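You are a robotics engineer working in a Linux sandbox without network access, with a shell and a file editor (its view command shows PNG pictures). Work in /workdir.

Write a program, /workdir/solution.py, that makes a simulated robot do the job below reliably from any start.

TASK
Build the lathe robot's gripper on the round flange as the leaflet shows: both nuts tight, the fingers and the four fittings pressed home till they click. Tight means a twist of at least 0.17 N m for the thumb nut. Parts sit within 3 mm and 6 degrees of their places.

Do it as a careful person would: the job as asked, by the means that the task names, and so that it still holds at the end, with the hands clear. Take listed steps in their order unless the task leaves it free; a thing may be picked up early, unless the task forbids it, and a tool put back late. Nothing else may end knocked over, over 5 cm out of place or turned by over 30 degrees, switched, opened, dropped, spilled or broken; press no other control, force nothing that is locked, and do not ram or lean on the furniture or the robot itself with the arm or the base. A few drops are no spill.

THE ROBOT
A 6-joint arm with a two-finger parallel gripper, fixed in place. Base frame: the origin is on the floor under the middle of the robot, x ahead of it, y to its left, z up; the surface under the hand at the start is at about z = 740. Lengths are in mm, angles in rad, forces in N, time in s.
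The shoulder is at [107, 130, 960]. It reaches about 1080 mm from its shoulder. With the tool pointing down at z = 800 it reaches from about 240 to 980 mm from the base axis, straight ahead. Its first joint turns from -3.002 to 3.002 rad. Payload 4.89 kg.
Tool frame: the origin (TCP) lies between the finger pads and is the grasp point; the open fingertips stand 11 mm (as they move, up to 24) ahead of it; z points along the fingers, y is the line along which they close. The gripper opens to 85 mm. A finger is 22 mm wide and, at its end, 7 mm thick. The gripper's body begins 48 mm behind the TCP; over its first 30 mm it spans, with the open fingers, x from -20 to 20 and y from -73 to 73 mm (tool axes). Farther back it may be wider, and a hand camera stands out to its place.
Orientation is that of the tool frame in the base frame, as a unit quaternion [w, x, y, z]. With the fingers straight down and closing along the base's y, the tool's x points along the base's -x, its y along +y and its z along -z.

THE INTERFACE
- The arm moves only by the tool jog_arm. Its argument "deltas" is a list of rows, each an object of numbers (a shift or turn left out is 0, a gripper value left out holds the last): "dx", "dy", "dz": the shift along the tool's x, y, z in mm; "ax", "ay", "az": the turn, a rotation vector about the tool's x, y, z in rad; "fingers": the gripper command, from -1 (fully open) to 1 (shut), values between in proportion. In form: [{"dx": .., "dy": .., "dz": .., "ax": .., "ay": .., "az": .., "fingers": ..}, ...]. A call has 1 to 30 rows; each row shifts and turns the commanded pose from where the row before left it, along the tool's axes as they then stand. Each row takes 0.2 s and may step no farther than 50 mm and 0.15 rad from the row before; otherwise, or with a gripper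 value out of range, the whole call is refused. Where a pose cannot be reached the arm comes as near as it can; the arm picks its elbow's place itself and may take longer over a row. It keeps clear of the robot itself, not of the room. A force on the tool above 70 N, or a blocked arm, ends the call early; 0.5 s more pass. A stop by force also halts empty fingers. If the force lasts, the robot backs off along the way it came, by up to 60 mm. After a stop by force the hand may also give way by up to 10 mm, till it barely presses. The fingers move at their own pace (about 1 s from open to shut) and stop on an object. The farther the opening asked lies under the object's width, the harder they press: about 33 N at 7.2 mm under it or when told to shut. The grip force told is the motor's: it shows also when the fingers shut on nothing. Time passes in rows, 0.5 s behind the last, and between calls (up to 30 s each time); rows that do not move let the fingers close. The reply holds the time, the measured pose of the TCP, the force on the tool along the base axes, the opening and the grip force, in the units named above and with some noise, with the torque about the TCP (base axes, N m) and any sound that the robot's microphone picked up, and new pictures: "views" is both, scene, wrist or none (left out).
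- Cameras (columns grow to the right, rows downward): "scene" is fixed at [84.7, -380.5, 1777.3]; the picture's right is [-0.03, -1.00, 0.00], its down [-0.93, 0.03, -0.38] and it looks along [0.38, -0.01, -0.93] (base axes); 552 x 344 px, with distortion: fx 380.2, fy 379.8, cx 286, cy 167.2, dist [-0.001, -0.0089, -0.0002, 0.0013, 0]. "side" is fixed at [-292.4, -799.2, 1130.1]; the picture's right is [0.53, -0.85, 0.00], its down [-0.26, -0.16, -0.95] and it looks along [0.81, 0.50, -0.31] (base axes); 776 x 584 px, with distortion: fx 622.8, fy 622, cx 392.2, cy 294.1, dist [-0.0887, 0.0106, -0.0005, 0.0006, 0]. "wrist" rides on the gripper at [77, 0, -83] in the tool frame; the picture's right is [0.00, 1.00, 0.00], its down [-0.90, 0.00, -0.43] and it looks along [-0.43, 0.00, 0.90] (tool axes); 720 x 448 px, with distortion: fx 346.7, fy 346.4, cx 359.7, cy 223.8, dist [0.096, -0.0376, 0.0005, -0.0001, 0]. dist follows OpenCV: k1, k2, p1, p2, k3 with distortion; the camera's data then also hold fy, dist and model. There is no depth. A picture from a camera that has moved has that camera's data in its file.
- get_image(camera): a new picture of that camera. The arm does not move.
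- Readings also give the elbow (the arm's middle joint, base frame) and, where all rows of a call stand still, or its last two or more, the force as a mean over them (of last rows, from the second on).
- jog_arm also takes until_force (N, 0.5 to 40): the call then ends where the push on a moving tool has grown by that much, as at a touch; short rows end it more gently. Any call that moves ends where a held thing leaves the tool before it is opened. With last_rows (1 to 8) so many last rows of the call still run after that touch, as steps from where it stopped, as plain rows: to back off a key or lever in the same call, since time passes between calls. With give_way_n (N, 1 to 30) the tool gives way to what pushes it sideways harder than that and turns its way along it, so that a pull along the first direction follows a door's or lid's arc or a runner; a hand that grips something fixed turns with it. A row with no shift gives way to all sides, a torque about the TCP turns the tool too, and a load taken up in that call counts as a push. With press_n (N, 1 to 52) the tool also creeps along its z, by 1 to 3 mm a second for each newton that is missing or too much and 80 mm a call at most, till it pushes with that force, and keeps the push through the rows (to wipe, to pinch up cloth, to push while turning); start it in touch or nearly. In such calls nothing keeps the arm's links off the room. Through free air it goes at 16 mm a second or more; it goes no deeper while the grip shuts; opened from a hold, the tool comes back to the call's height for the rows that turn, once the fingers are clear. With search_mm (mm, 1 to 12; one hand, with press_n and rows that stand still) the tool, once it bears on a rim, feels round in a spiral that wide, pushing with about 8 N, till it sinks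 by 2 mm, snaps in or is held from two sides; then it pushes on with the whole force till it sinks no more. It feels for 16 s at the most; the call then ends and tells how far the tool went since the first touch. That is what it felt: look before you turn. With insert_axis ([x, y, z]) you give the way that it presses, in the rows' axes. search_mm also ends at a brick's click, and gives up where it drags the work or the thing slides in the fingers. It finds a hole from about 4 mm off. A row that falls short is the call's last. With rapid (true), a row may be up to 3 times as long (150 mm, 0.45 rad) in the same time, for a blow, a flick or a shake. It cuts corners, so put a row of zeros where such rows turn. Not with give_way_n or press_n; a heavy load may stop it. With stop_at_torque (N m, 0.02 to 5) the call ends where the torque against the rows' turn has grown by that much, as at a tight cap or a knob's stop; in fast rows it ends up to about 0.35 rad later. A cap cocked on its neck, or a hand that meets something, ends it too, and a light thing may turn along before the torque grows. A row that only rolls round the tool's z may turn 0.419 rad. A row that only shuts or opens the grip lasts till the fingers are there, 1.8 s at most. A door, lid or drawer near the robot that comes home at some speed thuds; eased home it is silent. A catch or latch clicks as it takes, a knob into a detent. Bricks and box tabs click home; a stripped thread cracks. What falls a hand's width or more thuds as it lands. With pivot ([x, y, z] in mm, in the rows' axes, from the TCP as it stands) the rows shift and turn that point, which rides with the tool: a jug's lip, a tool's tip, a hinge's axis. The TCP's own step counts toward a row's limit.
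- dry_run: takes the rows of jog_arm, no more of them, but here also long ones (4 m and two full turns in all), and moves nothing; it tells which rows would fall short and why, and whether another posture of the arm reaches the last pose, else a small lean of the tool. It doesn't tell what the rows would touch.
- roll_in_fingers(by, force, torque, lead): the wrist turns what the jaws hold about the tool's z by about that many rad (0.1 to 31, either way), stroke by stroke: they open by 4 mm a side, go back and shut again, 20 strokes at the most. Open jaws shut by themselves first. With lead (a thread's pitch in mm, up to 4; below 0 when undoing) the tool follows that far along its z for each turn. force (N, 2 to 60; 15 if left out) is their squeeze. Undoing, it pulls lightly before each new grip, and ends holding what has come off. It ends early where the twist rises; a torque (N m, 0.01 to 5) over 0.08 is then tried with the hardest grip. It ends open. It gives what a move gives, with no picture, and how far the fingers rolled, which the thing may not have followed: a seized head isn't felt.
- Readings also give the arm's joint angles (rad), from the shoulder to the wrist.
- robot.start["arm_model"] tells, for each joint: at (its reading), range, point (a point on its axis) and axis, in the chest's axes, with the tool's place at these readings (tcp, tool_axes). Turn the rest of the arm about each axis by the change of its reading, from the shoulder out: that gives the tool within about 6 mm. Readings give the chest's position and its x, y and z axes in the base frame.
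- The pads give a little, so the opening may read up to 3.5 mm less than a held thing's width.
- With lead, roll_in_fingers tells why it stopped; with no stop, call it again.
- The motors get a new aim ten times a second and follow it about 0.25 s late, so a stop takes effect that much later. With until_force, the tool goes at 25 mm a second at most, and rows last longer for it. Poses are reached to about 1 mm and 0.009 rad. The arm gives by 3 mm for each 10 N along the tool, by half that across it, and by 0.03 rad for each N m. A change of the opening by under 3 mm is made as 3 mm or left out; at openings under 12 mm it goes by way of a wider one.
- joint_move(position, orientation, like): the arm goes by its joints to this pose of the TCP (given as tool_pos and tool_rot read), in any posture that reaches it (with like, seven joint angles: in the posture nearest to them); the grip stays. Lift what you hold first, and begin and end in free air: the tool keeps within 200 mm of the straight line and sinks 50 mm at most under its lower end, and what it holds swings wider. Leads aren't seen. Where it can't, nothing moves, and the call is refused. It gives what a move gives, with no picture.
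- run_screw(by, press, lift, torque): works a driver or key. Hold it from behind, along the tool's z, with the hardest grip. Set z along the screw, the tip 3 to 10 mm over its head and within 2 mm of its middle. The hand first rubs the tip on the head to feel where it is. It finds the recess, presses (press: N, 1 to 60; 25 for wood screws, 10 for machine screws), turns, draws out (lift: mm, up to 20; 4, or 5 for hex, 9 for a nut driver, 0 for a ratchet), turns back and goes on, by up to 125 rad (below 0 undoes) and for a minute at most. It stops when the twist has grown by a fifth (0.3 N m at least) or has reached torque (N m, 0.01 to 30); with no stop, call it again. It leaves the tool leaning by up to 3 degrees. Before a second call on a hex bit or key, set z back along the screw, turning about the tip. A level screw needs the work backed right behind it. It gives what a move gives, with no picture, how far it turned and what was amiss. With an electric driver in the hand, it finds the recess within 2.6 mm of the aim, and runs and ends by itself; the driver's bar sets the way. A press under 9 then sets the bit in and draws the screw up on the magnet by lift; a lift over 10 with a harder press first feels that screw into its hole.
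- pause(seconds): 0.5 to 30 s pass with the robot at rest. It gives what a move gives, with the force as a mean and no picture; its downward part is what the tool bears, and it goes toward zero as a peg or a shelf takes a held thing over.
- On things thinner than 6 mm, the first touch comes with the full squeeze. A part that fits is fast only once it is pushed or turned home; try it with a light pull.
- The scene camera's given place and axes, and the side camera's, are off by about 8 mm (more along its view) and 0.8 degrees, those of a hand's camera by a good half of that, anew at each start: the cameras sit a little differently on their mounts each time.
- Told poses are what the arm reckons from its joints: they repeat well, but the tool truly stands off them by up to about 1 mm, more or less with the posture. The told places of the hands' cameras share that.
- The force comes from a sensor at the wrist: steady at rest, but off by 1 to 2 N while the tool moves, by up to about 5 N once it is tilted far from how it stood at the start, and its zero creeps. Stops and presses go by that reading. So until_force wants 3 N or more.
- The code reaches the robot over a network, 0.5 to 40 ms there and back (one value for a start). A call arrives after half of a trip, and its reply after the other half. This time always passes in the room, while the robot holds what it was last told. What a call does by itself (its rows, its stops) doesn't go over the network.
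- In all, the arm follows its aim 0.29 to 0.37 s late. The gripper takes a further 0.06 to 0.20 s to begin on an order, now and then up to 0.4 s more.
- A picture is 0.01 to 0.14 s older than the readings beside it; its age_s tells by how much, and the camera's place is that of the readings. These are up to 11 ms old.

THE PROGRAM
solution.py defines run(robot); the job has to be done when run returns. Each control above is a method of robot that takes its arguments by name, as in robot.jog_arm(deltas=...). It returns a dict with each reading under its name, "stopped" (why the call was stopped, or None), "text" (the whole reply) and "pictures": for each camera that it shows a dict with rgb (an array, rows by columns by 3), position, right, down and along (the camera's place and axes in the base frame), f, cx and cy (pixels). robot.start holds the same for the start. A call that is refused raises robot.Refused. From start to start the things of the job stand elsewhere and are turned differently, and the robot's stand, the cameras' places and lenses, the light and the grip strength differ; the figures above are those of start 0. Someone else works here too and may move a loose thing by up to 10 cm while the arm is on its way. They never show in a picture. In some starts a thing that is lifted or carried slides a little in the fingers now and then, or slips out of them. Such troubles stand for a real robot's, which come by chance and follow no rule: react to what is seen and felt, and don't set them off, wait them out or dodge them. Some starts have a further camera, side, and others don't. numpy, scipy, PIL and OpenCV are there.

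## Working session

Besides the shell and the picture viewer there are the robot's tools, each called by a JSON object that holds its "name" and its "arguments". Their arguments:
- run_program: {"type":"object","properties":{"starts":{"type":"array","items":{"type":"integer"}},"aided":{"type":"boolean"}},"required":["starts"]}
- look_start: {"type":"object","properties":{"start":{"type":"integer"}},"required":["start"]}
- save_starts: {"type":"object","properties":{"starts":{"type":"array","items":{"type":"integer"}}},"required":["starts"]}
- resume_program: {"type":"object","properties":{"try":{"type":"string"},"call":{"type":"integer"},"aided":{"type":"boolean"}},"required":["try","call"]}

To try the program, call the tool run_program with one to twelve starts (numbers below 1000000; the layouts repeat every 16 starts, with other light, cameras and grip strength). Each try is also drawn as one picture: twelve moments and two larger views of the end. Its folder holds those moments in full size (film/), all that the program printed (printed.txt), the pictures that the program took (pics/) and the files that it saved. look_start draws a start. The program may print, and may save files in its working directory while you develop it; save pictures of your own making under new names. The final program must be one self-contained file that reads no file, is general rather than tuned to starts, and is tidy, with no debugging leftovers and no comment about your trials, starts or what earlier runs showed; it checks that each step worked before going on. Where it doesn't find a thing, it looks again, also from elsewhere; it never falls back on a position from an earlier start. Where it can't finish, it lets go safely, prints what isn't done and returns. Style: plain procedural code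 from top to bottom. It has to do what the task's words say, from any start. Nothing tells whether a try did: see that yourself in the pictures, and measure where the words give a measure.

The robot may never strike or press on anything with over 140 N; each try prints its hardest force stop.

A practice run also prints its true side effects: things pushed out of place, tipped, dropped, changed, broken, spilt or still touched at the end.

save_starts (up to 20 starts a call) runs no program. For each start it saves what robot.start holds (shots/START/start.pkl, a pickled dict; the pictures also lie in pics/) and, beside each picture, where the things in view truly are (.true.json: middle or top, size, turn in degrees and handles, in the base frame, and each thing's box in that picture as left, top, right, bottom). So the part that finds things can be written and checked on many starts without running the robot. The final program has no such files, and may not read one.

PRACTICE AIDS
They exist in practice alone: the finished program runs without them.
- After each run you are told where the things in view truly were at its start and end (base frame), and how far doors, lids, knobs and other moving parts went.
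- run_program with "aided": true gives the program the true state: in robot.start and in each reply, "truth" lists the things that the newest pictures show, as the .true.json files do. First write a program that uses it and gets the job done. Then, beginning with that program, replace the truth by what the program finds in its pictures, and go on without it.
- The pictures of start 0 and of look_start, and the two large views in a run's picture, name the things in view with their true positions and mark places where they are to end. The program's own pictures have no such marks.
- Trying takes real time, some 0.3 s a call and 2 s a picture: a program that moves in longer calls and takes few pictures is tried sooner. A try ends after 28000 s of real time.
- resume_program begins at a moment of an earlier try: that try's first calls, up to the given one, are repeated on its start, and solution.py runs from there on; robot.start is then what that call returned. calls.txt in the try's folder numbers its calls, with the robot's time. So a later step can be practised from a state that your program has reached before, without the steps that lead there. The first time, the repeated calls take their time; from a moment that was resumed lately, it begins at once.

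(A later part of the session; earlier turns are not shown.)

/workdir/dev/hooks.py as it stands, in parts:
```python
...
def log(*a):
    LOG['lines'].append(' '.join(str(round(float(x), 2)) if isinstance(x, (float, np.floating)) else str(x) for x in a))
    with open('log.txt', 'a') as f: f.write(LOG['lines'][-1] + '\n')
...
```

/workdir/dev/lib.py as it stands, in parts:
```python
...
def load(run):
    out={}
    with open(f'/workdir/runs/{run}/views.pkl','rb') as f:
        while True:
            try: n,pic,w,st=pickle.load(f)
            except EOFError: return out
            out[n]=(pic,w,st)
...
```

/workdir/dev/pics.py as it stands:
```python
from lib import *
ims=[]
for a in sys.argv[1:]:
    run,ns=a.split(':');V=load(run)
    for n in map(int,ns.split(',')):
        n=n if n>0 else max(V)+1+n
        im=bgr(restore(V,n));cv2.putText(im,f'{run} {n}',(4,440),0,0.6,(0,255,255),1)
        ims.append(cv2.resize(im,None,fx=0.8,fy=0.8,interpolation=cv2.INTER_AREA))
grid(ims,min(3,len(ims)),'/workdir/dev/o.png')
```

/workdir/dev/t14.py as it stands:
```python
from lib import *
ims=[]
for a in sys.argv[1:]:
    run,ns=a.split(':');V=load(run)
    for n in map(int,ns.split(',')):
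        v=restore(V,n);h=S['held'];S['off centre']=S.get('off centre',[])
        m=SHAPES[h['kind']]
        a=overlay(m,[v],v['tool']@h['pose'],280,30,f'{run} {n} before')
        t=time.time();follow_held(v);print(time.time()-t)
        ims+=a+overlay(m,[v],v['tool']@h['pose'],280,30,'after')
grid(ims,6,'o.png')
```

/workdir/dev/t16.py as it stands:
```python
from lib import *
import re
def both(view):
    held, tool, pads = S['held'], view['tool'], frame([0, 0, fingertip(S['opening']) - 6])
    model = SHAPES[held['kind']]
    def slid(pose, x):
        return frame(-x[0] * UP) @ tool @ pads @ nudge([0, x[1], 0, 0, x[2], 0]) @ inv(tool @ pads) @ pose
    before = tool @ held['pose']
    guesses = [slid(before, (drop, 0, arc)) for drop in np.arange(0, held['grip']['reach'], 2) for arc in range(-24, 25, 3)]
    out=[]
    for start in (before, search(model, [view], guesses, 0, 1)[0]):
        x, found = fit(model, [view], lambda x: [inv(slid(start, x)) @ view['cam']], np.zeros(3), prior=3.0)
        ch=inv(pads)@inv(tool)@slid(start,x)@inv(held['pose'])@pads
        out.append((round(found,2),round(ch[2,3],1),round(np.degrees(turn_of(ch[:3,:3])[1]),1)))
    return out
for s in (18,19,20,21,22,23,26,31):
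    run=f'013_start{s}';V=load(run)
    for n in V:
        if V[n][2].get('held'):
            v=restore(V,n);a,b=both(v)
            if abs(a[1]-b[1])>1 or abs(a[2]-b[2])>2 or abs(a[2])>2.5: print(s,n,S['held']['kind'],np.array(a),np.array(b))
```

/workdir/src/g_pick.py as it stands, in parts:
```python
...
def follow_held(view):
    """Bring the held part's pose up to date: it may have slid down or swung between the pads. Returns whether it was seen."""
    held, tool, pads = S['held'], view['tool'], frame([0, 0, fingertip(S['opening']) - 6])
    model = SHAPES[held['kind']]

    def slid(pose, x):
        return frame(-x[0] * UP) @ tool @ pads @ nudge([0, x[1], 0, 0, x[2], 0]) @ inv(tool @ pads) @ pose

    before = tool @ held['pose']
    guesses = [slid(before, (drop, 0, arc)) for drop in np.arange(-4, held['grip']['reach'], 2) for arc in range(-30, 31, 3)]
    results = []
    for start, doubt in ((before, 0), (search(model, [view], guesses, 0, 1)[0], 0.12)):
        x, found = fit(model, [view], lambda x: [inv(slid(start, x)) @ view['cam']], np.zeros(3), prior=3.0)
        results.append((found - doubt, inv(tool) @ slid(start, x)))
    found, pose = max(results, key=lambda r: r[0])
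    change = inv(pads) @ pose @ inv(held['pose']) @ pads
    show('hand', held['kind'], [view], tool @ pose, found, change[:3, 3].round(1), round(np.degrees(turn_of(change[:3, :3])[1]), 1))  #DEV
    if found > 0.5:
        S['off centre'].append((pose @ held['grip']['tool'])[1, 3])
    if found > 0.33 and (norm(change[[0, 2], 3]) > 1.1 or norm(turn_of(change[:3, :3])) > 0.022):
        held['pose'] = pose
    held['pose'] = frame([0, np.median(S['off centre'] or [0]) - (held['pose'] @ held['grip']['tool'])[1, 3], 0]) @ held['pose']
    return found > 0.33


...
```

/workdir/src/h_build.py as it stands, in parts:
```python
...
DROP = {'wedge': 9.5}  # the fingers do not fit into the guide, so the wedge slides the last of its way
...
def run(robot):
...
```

{"name": "run_program", "arguments": {"starts": [39,36,40,41,43,44,45,46]}}

```text
start 39: the program ran to its end; ended at 1058 s after 534 calls; force stops 0; side effects: none; picture: runs/014_start39/film.png
truly, at the start (base frame, mm): coil spring middle [706.0, -270.0, 747.0], turned 41.0 degrees; cylinder housing middle [1024.0, -275.0, 755.0], turned 87.0 degrees; piston middle [668.0, -210.0, 758.0], turned 132.0 degrees; jaw guide middle [812.0, 62.0, 752.0], turned 94.0 degrees; brass wedge middle [909.0, -81.0, 748.0], turned 87.0 degrees; cover plate middle [726.0, -83.0, 744.0], turned 17.0 degrees; sliding jaw middle [479.0, -375.0, 761.0], turned -73.0 degrees; grip pad middle [625.0, -501.0, 756.0], turned 99.0 degrees; sliding jaw middle [438.0, -328.0, 761.0], turned -119.0 degrees; grip pad middle [372.0, -358.0, 756.0], turned -107.0 degrees; gripper finger middle [494.0, -148.0, 764.0], turned -126.0 degrees; thumb nut middle [540.0, -647.0, 756.0], turned -167.0 degrees;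 gripper finger middle [313.0, -626.0, 764.0], turned 101.0 degrees; thumb nut middle [309.0, -370.0, 756.0], turned 30.0 degrees; red air valve middle [593.0, -465.0, 760.0], turned 98.0 degrees; brass nozzle middle [500.0, -525.0, 784.0], turned -135.0 degrees
truly, at the end (base frame, mm): coil spring middle [594.0, -311.0, 783.0], turned -166.0 degrees; cylinder housing middle [594.0, -311.0, 791.0], turned -135.0 degrees; piston middle [594.0, -311.0, 808.0], turned 150.0 degrees; jaw guide middle [594.0, -311.0, 818.0], turned -135.0 degrees; brass wedge middle [593.0, -311.0, 820.0], turned 45.0 degrees; cover plate middle [594.0, -311.0, 834.0], turned 45.0 degrees; sliding jaw middle [579.0, -326.0, 833.0], turned -135.0 degrees; grip pad middle [581.0, -323.0, 874.0], turned -135.0 degrees; sliding jaw middle [609.0, -295.0, 833.0], turned 45.0 degrees; grip pad middle [607.0, -298.0, 874.0], turned 44.0 degrees; gripper finger middle [577.0, -327.0, 862.0], turned -135.0 degrees; thumb nut middle [631.0, -274.0, 854.0], turned -128.0 degrees; gripper finger middle [610.0, -294.0, 862.0], turned 45.0 degrees; thumb nut middle [557.0, -348.0, 854.0], turned -44.0 degrees; red air valve middle [535.0, -297.0, 783.0], turned 99.0 degrees; brass nozzle middle [653.0, -325.0, 802.0], turned -120.0 degrees
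The gripper is built.

start 36: the program ran to its end; ended at 1213 s after 634 calls; force stops 0; side effects: none; picture: runs/014_start36/film.png
truly, at the start (base frame, mm): coil spring middle [710.0, -284.0, 747.0], turned -114.0 degrees; cylinder housing middle [967.0, -155.0, 755.0], turned -159.0 degrees; piston middle [829.0, -160.0, 758.0], turned 154.0 degrees; jaw guide middle [840.0, -347.0, 752.0], turned -81.0 degrees; brass wedge middle [894.0, -97.0, 748.0], turned 92.0 degrees; cover plate middle [586.0, -341.0, 744.0], turned 8.0 degrees; sliding jaw middle [534.0, -801.0, 761.0], turned 52.0 degrees; grip pad middle [467.0, -734.0, 756.0], turned -151.0 degrees; sliding jaw middle [364.0, -581.0, 761.0], turned 138.0 degrees; grip pad middle [691.0, -626.0, 756.0], turned -157.0 degrees; gripper finger middle [730.0, -186.0, 764.0], turned -149.0 degrees; thumb nut middle [402.0, -618.0, 756.0], turned 150.0 degrees; gripper finger middle [480.0, -548.0, 764.0], turned 171.0 degrees; thumb nut middle [478.0, -427.0, 756.0], turned -68.0 degrees; red air valve middle [649.0, -799.0, 760.0], turned 60.0 degrees; brass nozzle middle [607.0, -631.0, 784.0], turned -135.0 degrees
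truly, at the end (base frame, mm): coil spring middle [700.0, -417.0, 783.0], turned -69.0 degrees; cylinder housing middle [701.0, -417.0, 791.0], turned -135.0 degrees; piston middle [700.0, -417.0, 808.0], turned 124.0 degrees; jaw guide middle [700.0, -416.0, 818.0], turned 45.0 degrees; brass wedge middle [701.0, -416.0, 820.0], turned -135.0 degrees; cover plate middle [701.0, -417.0, 834.0], turned 45.0 degrees; sliding jaw middle [716.0, -401.0, 833.0], turned 45.0 degrees; grip pad middle [713.0, -404.0, 874.0], turned 45.0 degrees; sliding jaw middle [686.0, -431.0, 833.0], turned -135.0 degrees; grip pad middle [688.0, -428.0, 874.0], turned -136.0 degrees; gripper finger middle [717.0, -400.0, 862.0], turned 45.0 degrees; thumb nut middle [737.0, -380.0, 854.0], turned -134.0 degrees; gripper finger middle [684.0, -432.0, 862.0], turned -135.0 degrees; thumb nut middle [663.0, -454.0, 854.0], turned -160.0 degrees; red air valve middle [641.0, -403.0, 783.0], turned 79.0 degrees; brass nozzle middle [760.0, -431.0, 802.0], turned -122.0 degrees
The gripper is built.

start 40: the program ran to its end; ended at 1028 s after 509 calls; force stops 0; side effects: none; picture: runs/014_start40/film.png
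truly, at the start (base frame, mm): coil spring middle [937.0, -191.0, 747.0], turned 32.0 degrees; cylinder housing middle [645.0, -63.0, 755.0], turned -27.0 degrees; piston middle [859.0, -254.0, 758.0], turned -146.0 degrees; jaw guide middle [464.0, -235.0, 752.0], turned 93.0 degrees; brass wedge middle [778.0, -36.0, 748.0], turned 22.0 degrees; cover plate middle [807.0, -170.0, 744.0], turned -136.0 degrees; sliding jaw middle [351.0, -419.0, 761.0], turned 69.0 degrees; grip pad middle [393.0, -689.0, 756.0], turned -118.0 degrees; sliding jaw middle [681.0, -372.0, 761.0], turned -174.0 degrees; grip pad middle [275.0, -476.0, 756.0], turned 162.0 degrees; gripper finger middle [409.0, -437.0, 764.0], turned 42.0 degrees; thumb nut middle [508.0, -624.0, 756.0], turned 29.0 degrees; gripper finger middle [456.0, -470.0, 764.0], turned 89.0 degrees; thumb nut middle [366.0, -622.0, 756.0], turned 42.0 degrees; red air valve middle [731.0, -274.0, 760.0], turned 20.0 degrees; brass nozzle middle [500.0, -525.0, 784.0], turned -135.0 degrees
truly, at the end (base frame, mm): coil spring middle [594.0, -311.0, 783.0], turned 47.0 degrees; cylinder housing middle [594.0, -311.0, 791.0], turned 45.0 degrees; piston middle [594.0, -311.0, 808.0], turned -160.0 degrees; jaw guide middle [594.0, -311.0, 818.0], turned -135.0 degrees; brass wedge middle [594.0, -311.0, 820.0], turned 45.0 degrees; cover plate middle [594.0, -311.0, 834.0], turned -135.0 degrees; sliding jaw middle [579.0, -326.0, 833.0], turned -135.0 degrees; grip pad middle [605.0, -300.0, 874.0], turned 45.0 degrees; sliding jaw middle [608.0, -297.0, 833.0], turned 45.0 degrees; grip pad middle [581.0, -324.0, 874.0], turned -135.0 degrees; gripper finger middle [609.0, -295.0, 862.0], turned 45.0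 degrees; thumb nut middle [557.0, -348.0, 854.0], turned -59.0 degrees; gripper finger middle [577.0, -328.0, 862.0], turned -135.0 degrees; thumb nut middle [631.0, -274.0, 854.0], turned 119.0 degrees; red air valve middle [535.0, -297.0, 783.0], turned 5.0 degrees; brass nozzle middle [653.0, -325.0, 802.0], turned -121.0 degrees
The gripper is built.

start 41: the program ran to its end; ended at 778 s after 538 calls; force stops 0; side effects: none; picture: runs/014_start41/film.png
truly, at the start (base frame, mm): coil spring middle [526.0, -291.0, 747.0], turned 168.0 degrees; cylinder housing middle [562.0, -108.0, 755.0], turned 131.0 degrees; piston middle [862.0, -308.0, 758.0], turned 120.0 degrees; jaw guide middle [646.0, -305.0, 752.0], turned -165.0 degrees; brass wedge middle [627.0, -16.0, 748.0], turned -21.0 degrees; cover plate middle [729.0, -131.0, 744.0], turned -30.0 degrees; sliding jaw middle [363.0, -251.0, 761.0], turned -108.0 degrees; grip pad middle [248.0, -509.0, 756.0], turned -99.0 degrees; sliding jaw middle [94.0, -686.0, 761.0], turned -166.0 degrees; grip pad middle [306.0, -521.0, 756.0], turned 63.0 degrees; gripper finger middle [236.0, -413.0, 764.0], turned -44.0 degrees; thumb nut middle [333.0, -407.0, 756.0], turned -32.0 degrees; gripper finger middle [171.0, -722.0, 764.0], turned 22.0 degrees; thumb nut middle [192.0, -456.0, 756.0], turned -160.0 degrees; red air valve middle [386.0, -504.0, 760.0], turned -29.0 degrees; brass nozzle middle [359.0, -596.0, 784.0], turned -135.0 degrees
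truly, at the end (base frame, mm): coil spring middle [452.0, -382.0, 783.0], turned 62.0 degrees; cylinder housing middle [453.0, -382.0, 791.0], turned 45.0 degrees; piston middle [454.0, -382.0, 808.0], turned 43.0 degrees; jaw guide middle [453.0, -382.0, 818.0], turned 45.0 degrees; brass wedge middle [454.0, -382.0, 820.0], turned -135.0 degrees; cover plate middle [729.0, -131.0, 744.0], turned -30.0 degrees; sliding jaw middle [474.0, -148.0, 752.0], turned -32.0 degrees; grip pad middle [248.0, -509.0, 756.0], turned -99.0 degrees; sliding jaw middle [94.0, -686.0, 761.0], turned -166.0 degrees; grip pad middle [306.0, -521.0, 756.0], turned 63.0 degrees; gripper finger middle [236.0, -413.0, 764.0], turned -44.0 degrees; thumb nut middle [333.0, -407.0, 756.0], turned -32.0 degrees; gripper finger middle [171.0, -722.0, 764.0], turned 22.0 degrees; thumb nut middle [192.0, -456.0, 756.0], turned -160.0 degrees; red air valve middle [393.0, -368.0, 783.0], turned -13.0 degrees; brass nozzle middle [512.0, -396.0, 802.0], turned -119.0 degrees
Not done: the jaw could not be picked up. Still to fit: jaw, jaw, cover, nut, nut, finger, finger, pad, pad.

start 43: the program ran to its end; ended at 1311 s after 694 calls; force stops 0; side effects: none; picture: runs/014_start43/film.png
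truly, at the start (base frame, mm): coil spring middle [707.0, -15.0, 747.0], turned 139.0 degrees; cylinder housing middle [587.0, -115.0, 755.0], turned 153.0 degrees; piston middle [811.0, -40.0, 758.0], turned -74.0 degrees; jaw guide middle [773.0, -236.0, 752.0], turned 6.0 degrees; brass wedge middle [470.0, -282.0, 748.0], turned -14.0 degrees; cover plate middle [958.0, -87.0, 744.0], turned 118.0 degrees; sliding jaw middle [331.0, -553.0, 761.0], turned -94.0 degrees; grip pad middle [368.0, -372.0, 756.0], turned 19.0 degrees; sliding jaw middle [236.0, -445.0, 761.0], turned -18.0 degrees; grip pad middle [211.0, -577.0, 756.0], turned -146.0 degrees; gripper finger middle [504.0, -452.0, 764.0], turned 137.0 degrees; thumb nut middle [555.0, -441.0, 756.0], turned -136.0 degrees; gripper finger middle [408.0, -539.0, 764.0], turned 171.0 degrees; thumb nut middle [617.0, -431.0, 756.0], turned -21.0 degrees; red air valve middle [534.0, -233.0, 760.0], turned -175.0 degrees; brass nozzle middle [465.0, -560.0, 784.0], turned -135.0 degrees
truly, at the end (base frame, mm): coil spring middle [559.0, -347.0, 783.0], turned 155.0 degrees; cylinder housing middle [559.0, -346.0, 791.0], turned 45.0 degrees; piston middle [559.0, -346.0, 808.0], turned -104.0 degrees; jaw guide middle [559.0, -346.0, 818.0], turned -135.0 degrees; brass wedge middle [559.0, -346.0, 820.0], turned -135.0 degrees; cover plate middle [559.0, -347.0, 834.0], turned 45.0 degrees; sliding jaw middle [544.0, -361.0, 833.0], turned -134.0 degrees; grip pad middle [546.0, -359.0, 874.0], turned -136.0 degrees; sliding jaw middle [574.0, -331.0, 833.0], turned 45.0 degrees; grip pad middle [571.0, -333.0, 874.0], turned 45.0 degrees; gripper finger middle [575.0, -329.0, 862.0], turned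 45.0 degrees; thumb nut middle [522.0, -383.0, 854.0], turned -17.0 degrees; gripper finger middle [543.0, -363.0, 862.0], turned -135.0 degrees; thumb nut middle [596.0, -309.0, 854.0], turned -126.0 degrees; red air valve middle [499.0, -332.0, 783.0], turned -170.0 degrees; brass nozzle middle [618.0, -360.0, 802.0], turned -121.0 degrees
The gripper is built.

start 44: the program ran to its end; ended at 1047 s after 546 calls; force stops 0; side effects: none; picture: runs/014_start44/film.png
truly, at the start (base frame, mm): coil spring middle [920.0, -428.0, 747.0], turned -122.0 degrees; cylinder housing middle [591.0, -229.0, 755.0], turned 91.0 degrees; piston middle [877.0, -170.0, 758.0], turned -110.0 degrees; jaw guide middle [780.0, -276.0, 752.0], turned -109.0 degrees; brass wedge middle [912.0, -278.0, 748.0], turned -56.0 degrees; cover plate middle [848.0, -393.0, 744.0], turned -146.0 degrees; sliding jaw middle [347.0, -442.0, 761.0], turned 70.0 degrees; grip pad middle [737.0, -541.0, 756.0], turned 129.0 degrees; sliding jaw middle [424.0, -458.0, 761.0], turned 99.0 degrees; grip pad middle [459.0, -418.0, 756.0], turned -35.0 degrees; gripper finger middle [344.0, -711.0, 764.0], turned -74.0 degrees; thumb nut middle [541.0, -321.0, 756.0], turned 140.0 degrees; gripper finger middle [617.0, -663.0, 764.0], turned -57.0 degrees; thumb nut middle [540.0, -742.0, 756.0], turned -8.0 degrees; red air valve middle [292.0, -505.0, 760.0], turned -107.0 degrees; brass nozzle middle [536.0, -631.0, 784.0], turned -135.0 degrees
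truly, at the end (base frame, mm): coil spring middle [629.0, -417.0, 783.0], turned -93.0 degrees; cylinder housing middle [629.0, -417.0, 791.0], turned 45.0 degrees; piston middle [629.0, -417.0, 808.0], turned -139.0 degrees; jaw guide middle [629.0, -417.0, 818.0], turned -134.0 degrees; brass wedge middle [629.0, -417.0, 820.0], turned -134.0 degrees; cover plate middle [629.0, -417.0, 834.0], turned 45.0 degrees; sliding jaw middle [644.0, -402.0, 833.0], turned 45.0 degrees; grip pad middle [737.0, -541.0, 756.0], turned 129.0 degrees; sliding jaw middle [615.0, -432.0, 833.0], turned -135.0 degrees; grip pad middle [459.0, -418.0, 756.0], turned -35.0 degrees; gripper finger middle [541.0, -937.0, 752.0], turned 140.0 degrees; thumb nut middle [593.0, -454.0, 854.0], turned 36.0 degrees; gripper finger middle [613.0, -434.0, 862.0], turned -135.0 degrees; thumb nut middle [666.0, -380.0, 854.0], turned 47.0 degrees; red air valve middle [570.0, -403.0, 783.0], turned -78.0 degrees; brass nozzle middle [689.0, -431.0, 802.0], turned -120.0 degrees
Not done: the finger could not be picked up. Still to fit: finger, pad, pad.

start 45: the program ran to its end; ended at 1127 s after 609 calls; force stops 0; side effects: none; picture: runs/014_start45/film.png
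truly, at the start (base frame, mm): coil spring middle [859.0, -124.0, 747.0], turned 84.0 degrees; cylinder housing middle [598.0, -136.0, 755.0], turned -167.0 degrees; piston middle [533.0, -263.0, 758.0], turned -95.0 degrees; jaw guide middle [677.0, -420.0, 752.0], turned -136.0 degrees; brass wedge middle [757.0, 7.0, 748.0], turned 41.0 degrees; cover plate middle [804.0, -220.0, 744.0], turned -35.0 degrees; sliding jaw middle [410.0, -428.0, 761.0], turned 142.0 degrees; grip pad middle [262.0, -540.0, 756.0], turned 44.0 degrees; sliding jaw middle [498.0, -662.0, 761.0], turned 179.0 degrees; grip pad middle [362.0, -328.0, 756.0], turned 154.0 degrees; gripper finger middle [252.0, -476.0, 764.0], turned -172.0 degrees; thumb nut middle [409.0, -541.0, 756.0], turned 125.0 degrees; gripper finger middle [436.0, -204.0, 764.0], turned -177.0 degrees; thumb nut middle [301.0, -445.0, 756.0], turned -99.0 degrees; red air valve middle [209.0, -507.0, 760.0], turned -122.0 degrees; brass nozzle middle [465.0, -560.0, 784.0], turned -135.0 degrees
truly, at the end (base frame, mm): coil spring middle [559.0, -346.0, 783.0], turned 101.0 degrees; cylinder housing middle [559.0, -346.0, 791.0], turned 45.0 degrees; piston middle [559.0, -346.0, 808.0], turned -78.0 degrees; jaw guide middle [559.0, -347.0, 818.0], turned 45.0 degrees; brass wedge middle [559.0, -346.0, 820.0], turned -135.0 degrees; cover plate middle [559.0, -346.0, 834.0], turned -135.0 degrees; sliding jaw middle [544.0, -362.0, 833.0], turned -135.0 degrees; grip pad middle [571.0, -334.0, 874.0], turned 45.0 degrees; sliding jaw middle [574.0, -331.0, 833.0], turned 45.0 degrees; grip pad middle [547.0, -360.0, 874.0], turned -135.0 degrees; gripper finger middle [575.0, -330.0, 862.0], turned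 45.0 degrees; thumb nut middle [596.0, -309.0, 854.0], turned -97.0 degrees; gripper finger middle [543.0, -364.0, 862.0], turned -135.0 degrees; thumb nut middle [522.0, -383.0, 854.0], turned -174.0 degrees; red air valve middle [499.0, -332.0, 783.0], turned -62.0 degrees; brass nozzle middle [618.0, -360.0, 802.0], turned -120.0 degrees
The gripper is built.

start 46: the program ran to its end; ended at 1234 s after 613 calls; force stops 0; side effects: none; picture: runs/014_start46/film.png
truly, at the start (base frame, mm): coil spring middle [731.0, 5.0, 747.0], turned 180.0 degrees; cylinder housing middle [457.0, -238.0, 755.0], turned -168.0 degrees; piston middle [552.0, -166.0, 758.0], turned 118.0 degrees; jaw guide middle [663.0, -142.0, 752.0], turned -67.0 degrees; brass wedge middle [797.0, -308.0, 748.0], turned -59.0 degrees; cover plate middle [904.0, -303.0, 744.0], turned 140.0 degrees; sliding jaw middle [523.0, -113.0, 761.0], turned -116.0 degrees; grip pad middle [363.0, -385.0, 756.0], turned -75.0 degrees; sliding jaw middle [463.0, -425.0, 761.0], turned -35.0 degrees; grip pad middle [196.0, -413.0, 756.0], turned -48.0 degrees; gripper finger middle [308.0, -539.0, 764.0], turned -46.0 degrees; thumb nut middle [161.0, -445.0, 756.0], turned -170.0 degrees; gripper finger middle [253.0, -461.0, 764.0], turned -171.0 degrees; thumb nut middle [476.0, -722.0, 756.0], turned -128.0 degrees; red air valve middle [737.0, -297.0, 760.0], turned 83.0 degrees; brass nozzle middle [465.0, -560.0, 784.0], turned -135.0 degrees
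truly, at the end (base frame, mm): coil spring middle [558.0, -347.0, 783.0], turned -161.0 degrees; cylinder housing middle [558.0, -346.0, 791.0], turned 45.0 degrees; piston middle [558.0, -346.0, 808.0], turned 106.0 degrees; jaw guide middle [559.0, -346.0, 818.0], turned -135.0 degrees; brass wedge middle [558.0, -347.0, 820.0], turned -135.0 degrees; cover plate middle [559.0, -347.0, 834.0], turned 45.0 degrees; sliding jaw middle [544.0, -362.0, 833.0], turned -135.0 degrees; grip pad middle [547.0, -359.0, 874.0], turned -135.0 degrees; sliding jaw middle [574.0, -331.0, 833.0], turned 45.0 degrees; grip pad middle [572.0, -334.0, 874.0], turned 44.0 degrees; gripper finger middle [543.0, -363.0, 862.0], turned -135.0 degrees; thumb nut middle [522.0, -383.0, 854.0], turned 143.0 degrees; gripper finger middle [575.0, -330.0, 862.0], turned 45.0 degrees; thumb nut middle [596.0, -309.0, 854.0], turned -111.0 degrees; red air valve middle [499.0, -332.0, 783.0], turned 81.0 degrees; brass nozzle middle [618.0, -360.0, 802.0], turned -121.0 degrees
The gripper is built.
```

```bash
cd /workdir; cat > dev/ev.sh <<'E'
#!/bin/bash
# events of a run batch: ev.sh 014
for d in /workdir/runs/$1_start*; do echo "== $(basename $d)"; grep "SLIPPED\|GONE\|SHIFT\|DRAG\|RETRY\|NOT AS\|TAKE AGAIN\|NO CLICK\|BAD WIDTH\|END\|TROUBLE\|PUT BACK\|ON THE WAY\|DROP\|Error" $d/log.txt | tr -s ' ' | cut -c1-110 | uniq -c | sed 's/^ *1 //; s/^ *//' | paste -sd';'; done
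E
chmod +x dev/ev.sh; dev/ev.sh 014
```

```text
== 014_start36
SHIFT red valve 16 [500. -50. -36.] 1.0 [24.01 24.01];SHIFT housing 56 [500. -50. -36.] 1.0 [12.03 12.03];NOT AS IT WAS housing;GONE housing;SHIFT housing 56 [500. -50. -36.] 1.0 [24.01 24.01];SHIFT jaw 14 [500. -50. -36.] 1.0 [12.03 12.03];SLIPPED jaw [501.04 -49.95 -5.42] [389.75 153.2 -36. ];2 PUT BACK;2 TOUCHED ON THE WAY DOWN;RETRY finger;END 1213.4 real 1178
== 014_start39
SLIPPED orange fitting [298.18 83.94 100.3 ] [307.54 85.14 -31. ];DRAG housing [-103.92 60. 0. ];SLIPPED wedge [-385.81 60.25 98.9 ] [-385.55 60.24 -36. ];END 1058.4 real 1067
== 014_start40
SHIFT jaw 14 [-220. -110. -36.] 1.0 [0.81 0.81];END 1028.2 real 1002
== 014_start41
PUT BACK;SHIFT jaw 24 [-197.44 -138.76 -23.7 ] 0.0 [0.81 0.81];SHIFT jaw 24 [-184.36 -129.71 -23.7 ] 0.0 [0.81 0.81];SHIFT jaw 24 [-184.28 -129.7 -23.7 ] 0.0 [0.81 0.81];SHIFT jaw 24 [-184.46 -129.73 -23.7 ] 0.0 [0.81 0.81];SHIFT jaw 24 [-184.48 -129.74 -23.7 ] 0.0 [0.81 0.81];SHIFT jaw 24 [-184.43 -129.73 -23.7 ] 0.0 [0.81 0.81];SHIFT jaw 24 [-184.61 -129.77 -23.7 ] 0.0 [0.81 0.81];SHIFT jaw 24 [-184.58 -129.76 -23.7 ] 0.0 [0.81 0.81];SHIFT jaw 24 [-184.59 -129.76 -23.7 ] 0.0 [0.81 0.81];SHIFT jaw 24 [-184.65 -129.78 -23.7 ] 0.0 [0.81 0.81];SHIFT jaw 24 [-184.56 -129.76 -23.7 ] 0.0 [0.81 0.81];TROUBLE the jaw could not be picked up;END 778.3 real 746
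== 014_start43
3 NOT AS IT WAS jaw guide;NOT AS IT WAS jaw;GONE jaw;SLIPPED cover [-241.9 47.69 103.34] [-465.81 98.55 -36. ];SHIFT finger 24 [-180. -150. -36.] 1.0 [0.81 0.81];SLIPPED finger [229.37 26.67 148.1 ] [242.8 30.1 -36. ];SHIFT finger 28 [280. -50. -36.] 1.0 [45.01 59.32];SLIPPED finger [-181.46 -148.47 148.16] [-180.95 -149.47 -36. ];SHIFT finger 28 [-320. -150. -36.] 1.0 [35.01 55. ];SLIPPED pad [228.6 -44.44 156.59] [409.15 -82.67 -36. ];END 1310.8 real 1278
== 014_start44
SHIFT spring 21.5 [-340. -150. -36.] 1.0 [12.03 12.03];SLIPPED finger [ 57.86 35.38 148.4 ] [182.34 165.08 -36. ];SHIFT finger 24 [260. -70. -36.] 1.0 [35.01 55. ];SLIPPED finger [304.54 4.86 147.6 ] [409.99 5.56 -36. ];TROUBLE the finger could not be picked up;END 1046.9 real 954
== 014_start45
NOT AS IT WAS housing;2 GONE housing;SHIFT piston 10 [-180. -150. -36.] 1.0 [0.81 0.81];SLIPPED nut [ 51.83 -0.65 100.8 ] [243.63 31.16 -36. ];SHIFT nut 22 [460. 30. -36.] 1.0 [45.01 45.01];SLIPPED nut [ 6.89 4.88 118.8 ] [460.33 30.7 -36. ];SHIFT nut 22 [460. 30. -36.] 1.0 [45.01 45.01];END 1127.1 real 1054
== 014_start46
TAKE AGAIN piston;RETRY piston;TAKE AGAIN piston;2 RETRY piston;SHIFT jaw 14 [460. -10. -36.] 1.0 [0.81 0.81];SHIFT nut 22 [480. 90. -36.] 1.0 [12.03 12.03];END 1233.5 real 1262
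```

```bash
cd /workdir; awk '/STEP jaw$/,/END/' runs/014_start41/log.txt | head -70 | cut -c1-230 | tr -s ' '
```

```text
STEP jaw
 370.4 [ 357. -244.3 880.5] [0.3, 0.2, 0.2] 33.6 
 371.3 [ 356.9 -244.3 849.2] [0.3, 0.0, 0.4] 33.6 
photo 57
 # first jaw 57 [ -29.11 -156.01 -36. ] 27.4 found 0.68 ['jaw/1.0/-107:0.68 jaw/-1.0/71:0.32 jaw/-0.1/165:0.24']
 374.0 [ 356.9 -244.3 849.1] [0.3, 0.1, 0.6] 24.4 
 376.7 [ 362.6 -253.2 849.2] [0.1, 0.3, 0.1] 24.4 
 377.5 [ 362.5 -253. 830.5] [0.3, -0.1, 0.4] 24.4 
photo 58
 # last jaw 58 [ -29.35 -156.23 -36. ] 27.2 found 0.65 ['jaw/1.0/-107:0.65 jaw/-1.0/-17:0.29 jaw/0.0/162:0.21']
 381.6 [ 362.6 -253. 809.9] [0.3, -0.1, 0.1] 24.4 
 382.4 [ 362.2 -252.6 809.4] [0.2, 0.3, 0.4] 24.4 
 383.2 [ 363.5 -253.3 809.3] [0.1, 0.6, 0.5] 24.4 
 384.9 [ 363.5 -253. 784.7] [0.2, 0.1, 0.2] 24.4 
 386.1 [ 363.6 -253. 784.8] [0.3, 0.1, 0.4] 16.1 
 386.9 [ 363.4 -252.9 815. ] [0.4, 0.1, -1.2] 16.1 
photo 59
 # hand jaw 59 [ -16.4 -149.03 -8.18] 26.9 found 0.61 [ 0. -0.5 5.7] -34.3
PUT BACK
 388.9 [ 359.5 -265.2 815.4] [2.2, 0.2, -2.3] 16.1 
 389.8 [ 359.9 -265.5 811.6] [2.2, 0.1, -2.0] 16.1 
photo 60
 # hand jaw 60 [ -30.27 -155.75 -10.66] 26.7 found 0.68 [-0. -0.6 0. ] 0.2
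 391.5 [ 359.4 -265.6 792.2] [2.6, -0.1, -1.6] 16.1 
 392.3 [ 359.5 -265.5 791.7] [2.3, -0.2, -1.5] 16.1 
 394.3 [ 359.8 -265.4 785.3] [2.3, -0.7, -1.5] 16.1 
set down at [-0.12 0.65 -1.17] [ 0.1 -0.21 0.12]
 395.4 [ 359.8 -265.4 785.3] [2.4, -0.5, -0.4] 25.3 
 396.4 [ 352.5 -287.6 818.5] [2.4, 0.0, -1.0] 25.3 
 397.3 [ 352.2 -287.4 849. ] [2.4, 0.0, -1.4] 25.3 
 400.8 [ 357.1 -245.2 849.2] [0.4, 0.2, 0.2] 25.3 
photo 61
 403.2 [ 357. -245.2 857.5] [0.1, 0.3, -0.2] 25.3 
 406.4 [ 374.4 -241.6 857.6] [-0.4, 0.1, 0.4] 25.3 
photo 62
 # first jaw 62 [ -24.02 -152.09 -23.7 ] 27.2 found 0.66 ['jaw/0.0/-108:0.68 jaw/-0.1/75:0.50 jaw/0.0/-20:0.33', 'jaw/0.0/-107:0.66 jaw/-0.1/74:0.49 jaw/0.2/73:0.43']
SHIFT jaw 24 [-197.44 -138.76 -23.7 ] 0.0 [0.81 0.81]
 410.8 [ 374.3 -241.7 857.6] [-0.5, 0.0, 0.4] 33.1 
 415.6 [ 360.8 -266.2 858.2] [0.1, 0.3, 0.4] 33.1 
 416.7 [ 360.8 -266.1 812.6] [0.7, 0.0, 0.3] 33.1 
photo 63
 # last jaw 63 [ -23.65 -151.93 -23.7 ] 27.3 found 0.8 ['jaw/0.0/-107:0.65 jaw/-0.1/72:0.47 jaw/0.2/73:0.37']
 421.0 [ 359.7 -266.9 792.1] [0.5, 0.0, 0.3] 33.1 
 422.6 [ 359.7 -266.3 765.6] [0.5, 0.1, 0.2] 33.1 
 423.9 [ 359.7 -266.3 765.7] [0.4, 0.3, 0.6] 23.9 
 424.7 [ 359.8 -267. 796.1] [0.6, 0.1, -1.2] 23.9 
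photo 64
 # hand jaw 64 [ -23.99 -151.5 7.22] -152.6 found 0.78 [-0. -0. -0.7] 0.2
 427.4 [ 486.1 -146.3 795. ] [0.2, 0.2, -1.2] 23.9 
 428.3 [ 486.1 -146.4 789.9] [0.5, -0.1, -0.5] 23.9 
photo 65
 # hand jaw 65 [-197.66 -137.62 1.49] 131.9 found 0.57 [-0. 0.4 -0.9] 0.8
 429.9 [ 486.2 -146.8 770.8] [0.5, 0.1, -0.9] 23.9 
 430.8 [ 485.9 -145.4 771.4] [0.7, 0.1, -1.1] 23.9 
 431.6 [ 485.9 -145.5 771.4] [0.7, 0.0, -1.1] 23.9 
 433.8 [ 486. -146.6 765.5] [1.0, 0.4, 0.2] 23.9 stopped in row 7: the force on the tool changed by as much a 
set down at [0.22 0.43 0.28] [ 0.03 -0.16 -0.04]
 434.8 [ 486.1 -146.7 765.5] [0.8, 0.1, 0.4] 33.1 
 435.9 [ 485.9 -146.3 807.2] [0.6, 0.1, -0.1] 33.1 
 436.7 [ 485.7 -146.4 841.2] [0.8, 0.4, -0.6] 33.1 
 441.4 [ 465.8 -145.6 840.8] [0.8, 0.5, -0.1] 33.1 
photo 66
 443.8 [ 465.4 -145.1 849.2] [0.9, -0.3, -0.1] 33.1 
 447.0 [ 481. -136.9 848.9] [-0.3, 0.1, 0.4] 33.1 
photo 67
 # first jaw 67 [-197.52 -137.91 -23.7 ] -32.9 found 0.63 ['jaw/0.0/-168:0.60 jaw/-0.1/13:0.51 jaw/0.0/105:0.38', 'jaw/0.0/-167:0.63 jaw/-0.1/12:0.46 jaw/-0.3/-168:0.35']
SHIFT jaw 24 [-184.36 -129.71 -23.7 ] 0.0 [0.81 0.81]
 451.0 [ 480.9 -136.9 849. ] [-0.4, 0.1, 0.4] 33.1 
 453.5 [ 487.2 -146.2 849.2] [0.7, 0.3, 0.1] 33.1 
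 454.3 [ 486.3 -146.8 813.2] [0.2, 0.1, 0.5] 33.1 
```

```bash
cd /workdir/dev; export OMP_NUM_THREADS=1 OPENBLAS_NUM_THREADS=1; python pics.py 014_start41:59,60,61,62,63,67
```

```text
(no output)
```

View /workdir/dev/o.png

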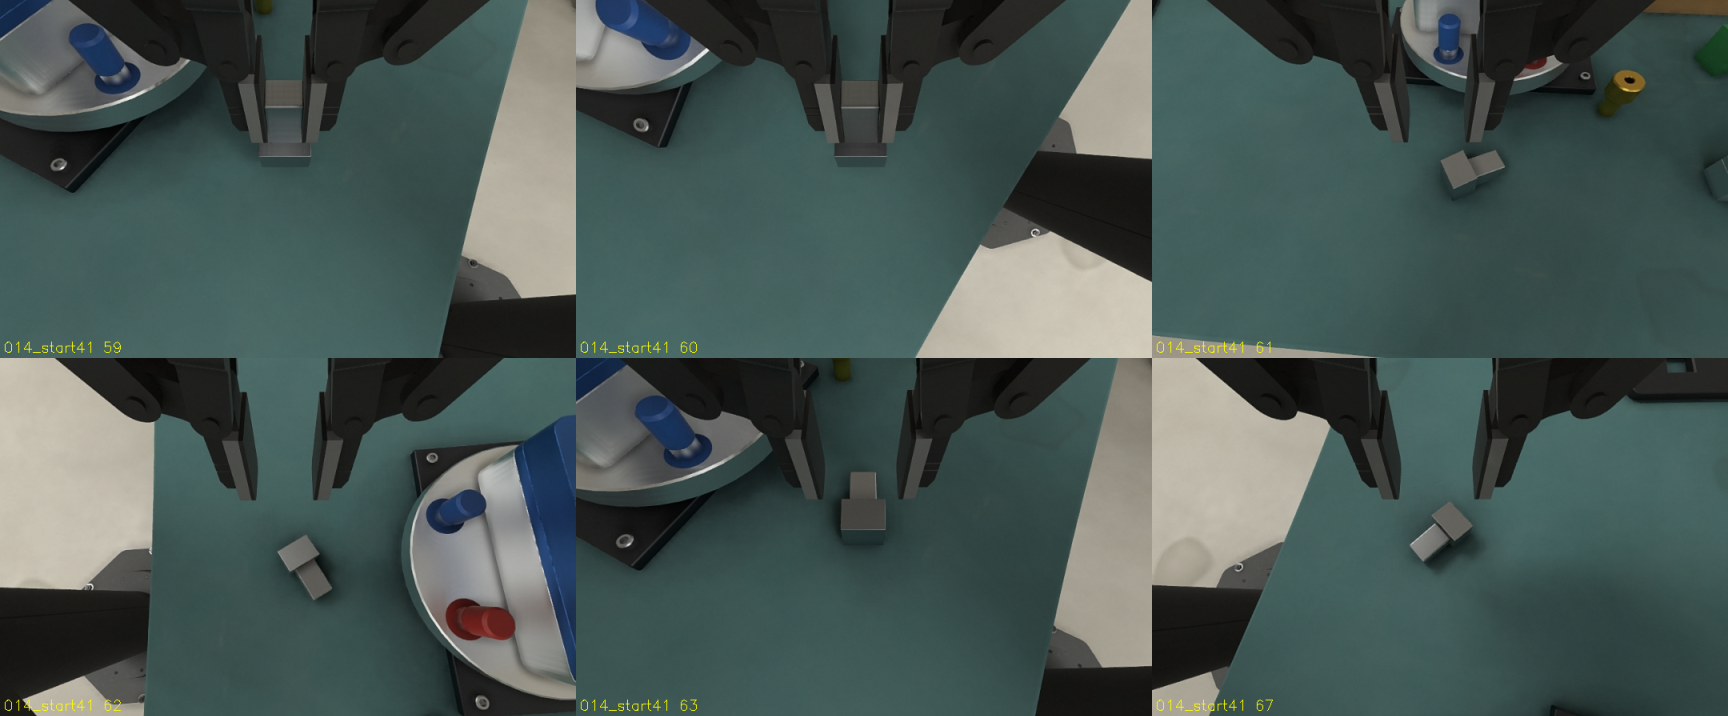

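```bash
cd /workdir/dev; export OMP_NUM_THREADS=1 OPENBLAS_NUM_THREADS=1; python - <<'E'
s=open('t16.py').read()
s=s.replace("np.arange(0, held['grip']['reach'], 2) for arc in range(-24, 25, 3)","np.arange(-4, held['grip']['reach'], 2) for arc in range(-30, 31, 3)")
s=s.replace("for s in (18,19,20,21,22,23,26,31):\n    run=f'013_start{s}';V=load(run)","for run in sorted(os.path.basename(d) for d in glob.glob(f'../runs/{sys.argv[1]}_start*')):\n    s=run[4:];V=load(run)")
s=s.replace("if abs(a[1]-b[1])>1 or abs(a[2]-b[2])>2 or abs(a[2])>2.5:","if (b[0]>a[0]+0.03 and (abs(a[1]-b[1])>1 or abs(a[2]-b[2])>2)) or abs(a[2])>3.5 or a[0]<0.48:")
open('t16.py','w').write(s)
E
python t16.py 014; python t14.py 014_start41:59,60 014_start46:$(grep "# hand piston" ../runs/014_start46/log.txt | awk '{print $4}' | head -4 | paste -sd,) >/dev/null;  awk '/STEP piston/,/STEP jaw guide/' ../runs/014_start46/log.txt | grep -v "^    " | grep -v photo | cut -c1-120 | tr -s ' '
```

```text
start36 40 spring [ 0.54 -0.    1.1 ] [ 0.59 -1.9  -6.7 ]
start36 48 housing [0.42 1.1  0.3 ] [0.51 2.3  0.3 ]
start36 56 piston [ 0.49 -0.2  -0.9 ] [ 0.56 -1.6  -3.6 ]
start36 86 cover [ 0.25 -2.8   4.3 ] [ 0.45  3.1  15.8 ]
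start36 87 cover [ 0.24 -2.3   4.6 ] [ 0.45  2.9  15.7 ]
start36 90 cover [ 0.26 -2.8   4.4 ] [ 0.39  1.6  13.2 ]
start36 91 cover [ 0.27 -1.    3.  ] [ 0.5 -1.1  9.9]
start36 110 finger [ 0.14 -0.1   0.  ] [ 0.58 14.5  -0.3 ]
start36 111 finger [0.55 0.3  1.6 ] [ 0.7 14.8  9.7]
start36 119 pad [0.35 1.8  2.7 ] [ 0.55  3.4  -0.7 ]
start40 45 piston [ 0.5  0.4 -0. ] [ 0.56 -0.6  -3.1 ]
start40 49 jaw guide [ 0.46 -0.1  -1.4 ] [ 0.46 -0.1  -1.4 ]
start40 50 jaw guide [ 0.4 -0.3  0.9] [ 0.4 -0.3  0.9]
start40 60 jaw [ 0.59 -0.    0.2 ] [ 0.68  0.1  -2.5 ]
start41 59 jaw [ 0.59 -0.9  -0.  ] [  0.73   5.7  -34.3 ]
start43 35 spring [ 0.59 -0.3  -0.  ] [ 0.66  0.1  -3.2 ]
start43 124 finger [ 0.47  1.   -0.7 ] [ 0.48  1.1  -1.  ]
start43 140 pad [ 0.44 -1.    0.5 ] [  0.39  10.1  -24.9 ]
start44 49 piston [ 0.57 -0.3   0.6 ] [ 0.62 -1.4  -1.6 ]
start45 50 piston [ 0.33 -0.4   0.3 ] [ 0.4 -4.3 17.5]
start45 51 piston [ 0.31 -0.3   0.4 ] [ 0.46 -2.   20.3 ]
start45 54 piston [ 0.47  0.4  -1.  ] [ 0.47  3.2  -6.3 ]
start45 55 piston [ 0.47 -0.1  -1.6 ] [ 0.55 -0.4  -3.2 ]
start45 60 jaw guide [ 0.41 -0.1   0.2 ] [ 0.41 -0.1   0.2 ]
start45 123 pad [ 0.41 -0.5   1.1 ] [ 0.41 -0.5   1.1 ]
start46 34 spring [ 0.56  0.3  -0.1 ] [  0.63   3.8  -34.4 ]
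start46 45 piston [0.5 0.4 0.1] [ 0.55 -2.4   0.4 ]
start46 55 piston [ 0.46  0.1  -1.6 ] [  0.53  10.9  -24.5 ]
start46 56 piston [ 0.41 -0.9  -1.9 ] [  0.47  10.4  -24.3 ]
STEP piston
 # first piston 42 [-122.29 -132.42 -36. ] 134.5 found 0.57 ['piston/1.0/0:0.57 piston/-0.4/-69:0.42 finger/1.0/150:0
 # last piston 43 [-122.68 -132.56 -36. ] 134.4 found 0.62 ['piston/1.0/0:0.58 piston/-0.4/-78:0.30 piston/0.0/152:0.
 # hand piston 44 [-121.7 -131.99 -5.55] 134.7 found 0.5 [ 0. -0.1 0.3] -0.9
 # hand piston 45 [ 0.5 0.56 54.57] 120.1 found 0.5 [-0. -0.3 0.4] 0.1
 # drift [-0.32 -0.04] 0.66
foot 0.2 [ 0.24 -0.1 ]
 # done piston 46 [-0.03 -1.43 20.97] 120.0 found 0.44 7.0
 # done piston 47 [-0.05 -1.43 21.05] 120.0 found 0.44 7.0
TAKE AGAIN piston
 # hand piston 48 [-0.08 -0.53 50.01] 120.2 found 0.53 [0. 0.1 1.3] -1.2
 # hand piston 49 [-0.88 0.34 54.82] 120.1 found 0.58 [-0. 0. 0.1] -0.0
 # drift [-0.04 -0.13] 0.68
foot 5.83 [-0.4 0.54]
searched 4.64 [-3.9 2.63]
foot 3.94 [-0.97 0.89]
searched 3.84 [-1.4 -1.16]
RETRY piston
 # hand piston 50 [-0.33 0.35 54.57] 119.9 found 0.53 [-0. 0.1 0.4] 0.7
 # drift [-0.1 -0.2] 0.67
foot 3.44 [-0.67 0.17]
searched 3.04 [ 0.4 -1.32]
 # done piston 51 [ 0.73 -0.7 21.12] 120.0 found 0.44 7.1
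 # done piston 52 [ 0.06 -1.38 22.34] 120.0 found 0.46 8.3
TAKE AGAIN piston
 # hand piston 53 [ 0.26 -0.33 49.92] 120.0 found 0.5 [ 0. -0.1 2.2] -1.0
 # hand piston 54 [-0.27 -0.25 54.5 ] 120.0 found 0.54 [-0. -0.1 0.4] -0.3
 # drift [-0.11 -0.11] 0.69
foot 6.35 [-0.56 0.11]
searched 5.55 [-1.63 -1.14]
foot 5.25 [-0.35 -0.16]
searched 4.96 [-3.15 2.79]
RETRY piston
 # hand piston 55 [-0.43 0.98 54.53] 120.0 found 0.46 [-0. -0.3 0.1] -1.6
 # drift [-0.01 0.15] 0.68
foot 18.82 [-0.33 -0.22]
searched 4.63 [-4.29 1.37]
foot 3.52 [-0.18 -0.07]
searched 3.92 [-4.28 0.63]
RETRY piston
 # hand piston 56 [-0.46 1.3 55.8 ] 120.0 found 0.41 [ 0. 0.1 -0.9] -1.9
 # drift [-0.2 0.12] 0.68
foot 18.79 [-0.49 -0.41]
searched 4.2 [-2.29 0.21]
foot 3.69 [-0.59 0.03]
searched 3.18 [-1.82 -1.33]
 # done piston 57 [ 1.34 0.04 12.21] 120.0 found 0.54 -1.8
STEP jaw guide
```

View /workdir/dev/o.png

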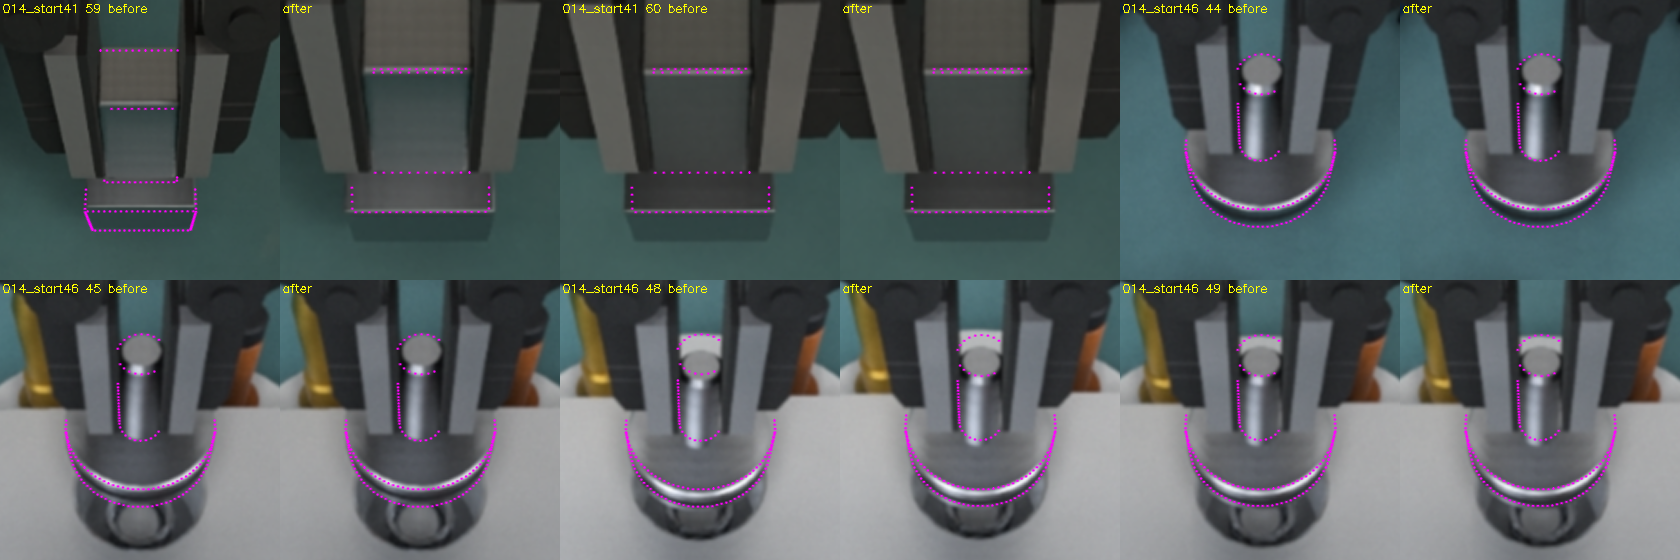

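```bash
cd /workdir/dev; export OMP_NUM_THREADS=1 OPENBLAS_NUM_THREADS=1; python t14.py 014_start36:48,86,90,110,111,119 014_start45:50,51,123 014_start43:140,124 014_start40:50 >/dev/null; awk '/STEP cover/,/STEP nut/' ../runs/014_start36/log.txt | grep -v photo | cut -c1-100 | tr -s ' ' | sed -n '8,75p' | grep -v "^ [0-9.]* \[.*[0-9] $"
```

```text
 # last cover 85 [ 27.64 -134.37 -36. ] 143.3 found 0.68 ['cover/1.0/8:0.67']
 # hand cover 86 [ 29.52 -135.37 -9.28] 143.3 found 0.33 [-0.1 -0. 3.1] 15.8
PUT BACK
 # hand cover 87 [ 30.07 -135.49 -13.21] 143.0 found 0.33 [-0.1 -0. 2.9] 15.7
 606.2 [ 580.9 -343. 765.3] [0.5, 1.7, 2.0] 56.0 stopped in row 7: the force on the tool change
set down at [-0.22 -0.57 1.77] [0.01 0.17 0.17]
 # first cover 88 [ 27.95 -134.02 -36. ] 143.4 found 0.71 ['cover/1.0/8:0.71']
 # last cover 89 [ 28.21 -133.55 -36. ] 143.4 found 0.66 ['cover/1.0/8:0.60']
 # hand cover 90 [ 30. -135.37 -7.81] 143.3 found 0.27 [-0. -0. 1.6] 13.2
PUT BACK
 626.6 [ 587. -342.8 809.4] [0.5, 0.3, -0.1] 56.0 stopped in row 2: the force on the tool chang
TOUCHED ON THE WAY DOWN
 # hand cover 91 [ 29.09 -134.46 33.35] 143.1 found 0.38 [-0. 0.7 -1.1] 9.9
 629.7 [ 586.1 -342.5 802.5] [0.2, 0.6, 0.2] 56.0 stopped in row 2: the force on the tool change
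set down at [-0.12 0.23 42.49] [ 0.25 5.36 -0.16]
 # first cover 92 [ 27.7 -135.52 -36. ] 154.0 found 0.71 ['cover/1.0/19:0.71']
 # last cover 93 [ 28.21 -134.99 -36. ] 154.0 found 0.66 ['cover/1.0/19:0.57']
 # hand cover 94 [ 29.17 -135.37 -5.59] 154.1 found 0.58 [ 0. -0. -0.2] -0.2
 # hand cover 95 [ -0.26 -0.47 103.08] 179.9 found 0.57 [0. 0.1 0. ] -0.3
 # drift [-0.1 -0.01] 0.56
foot 0.2 [0.25 0.02]
```

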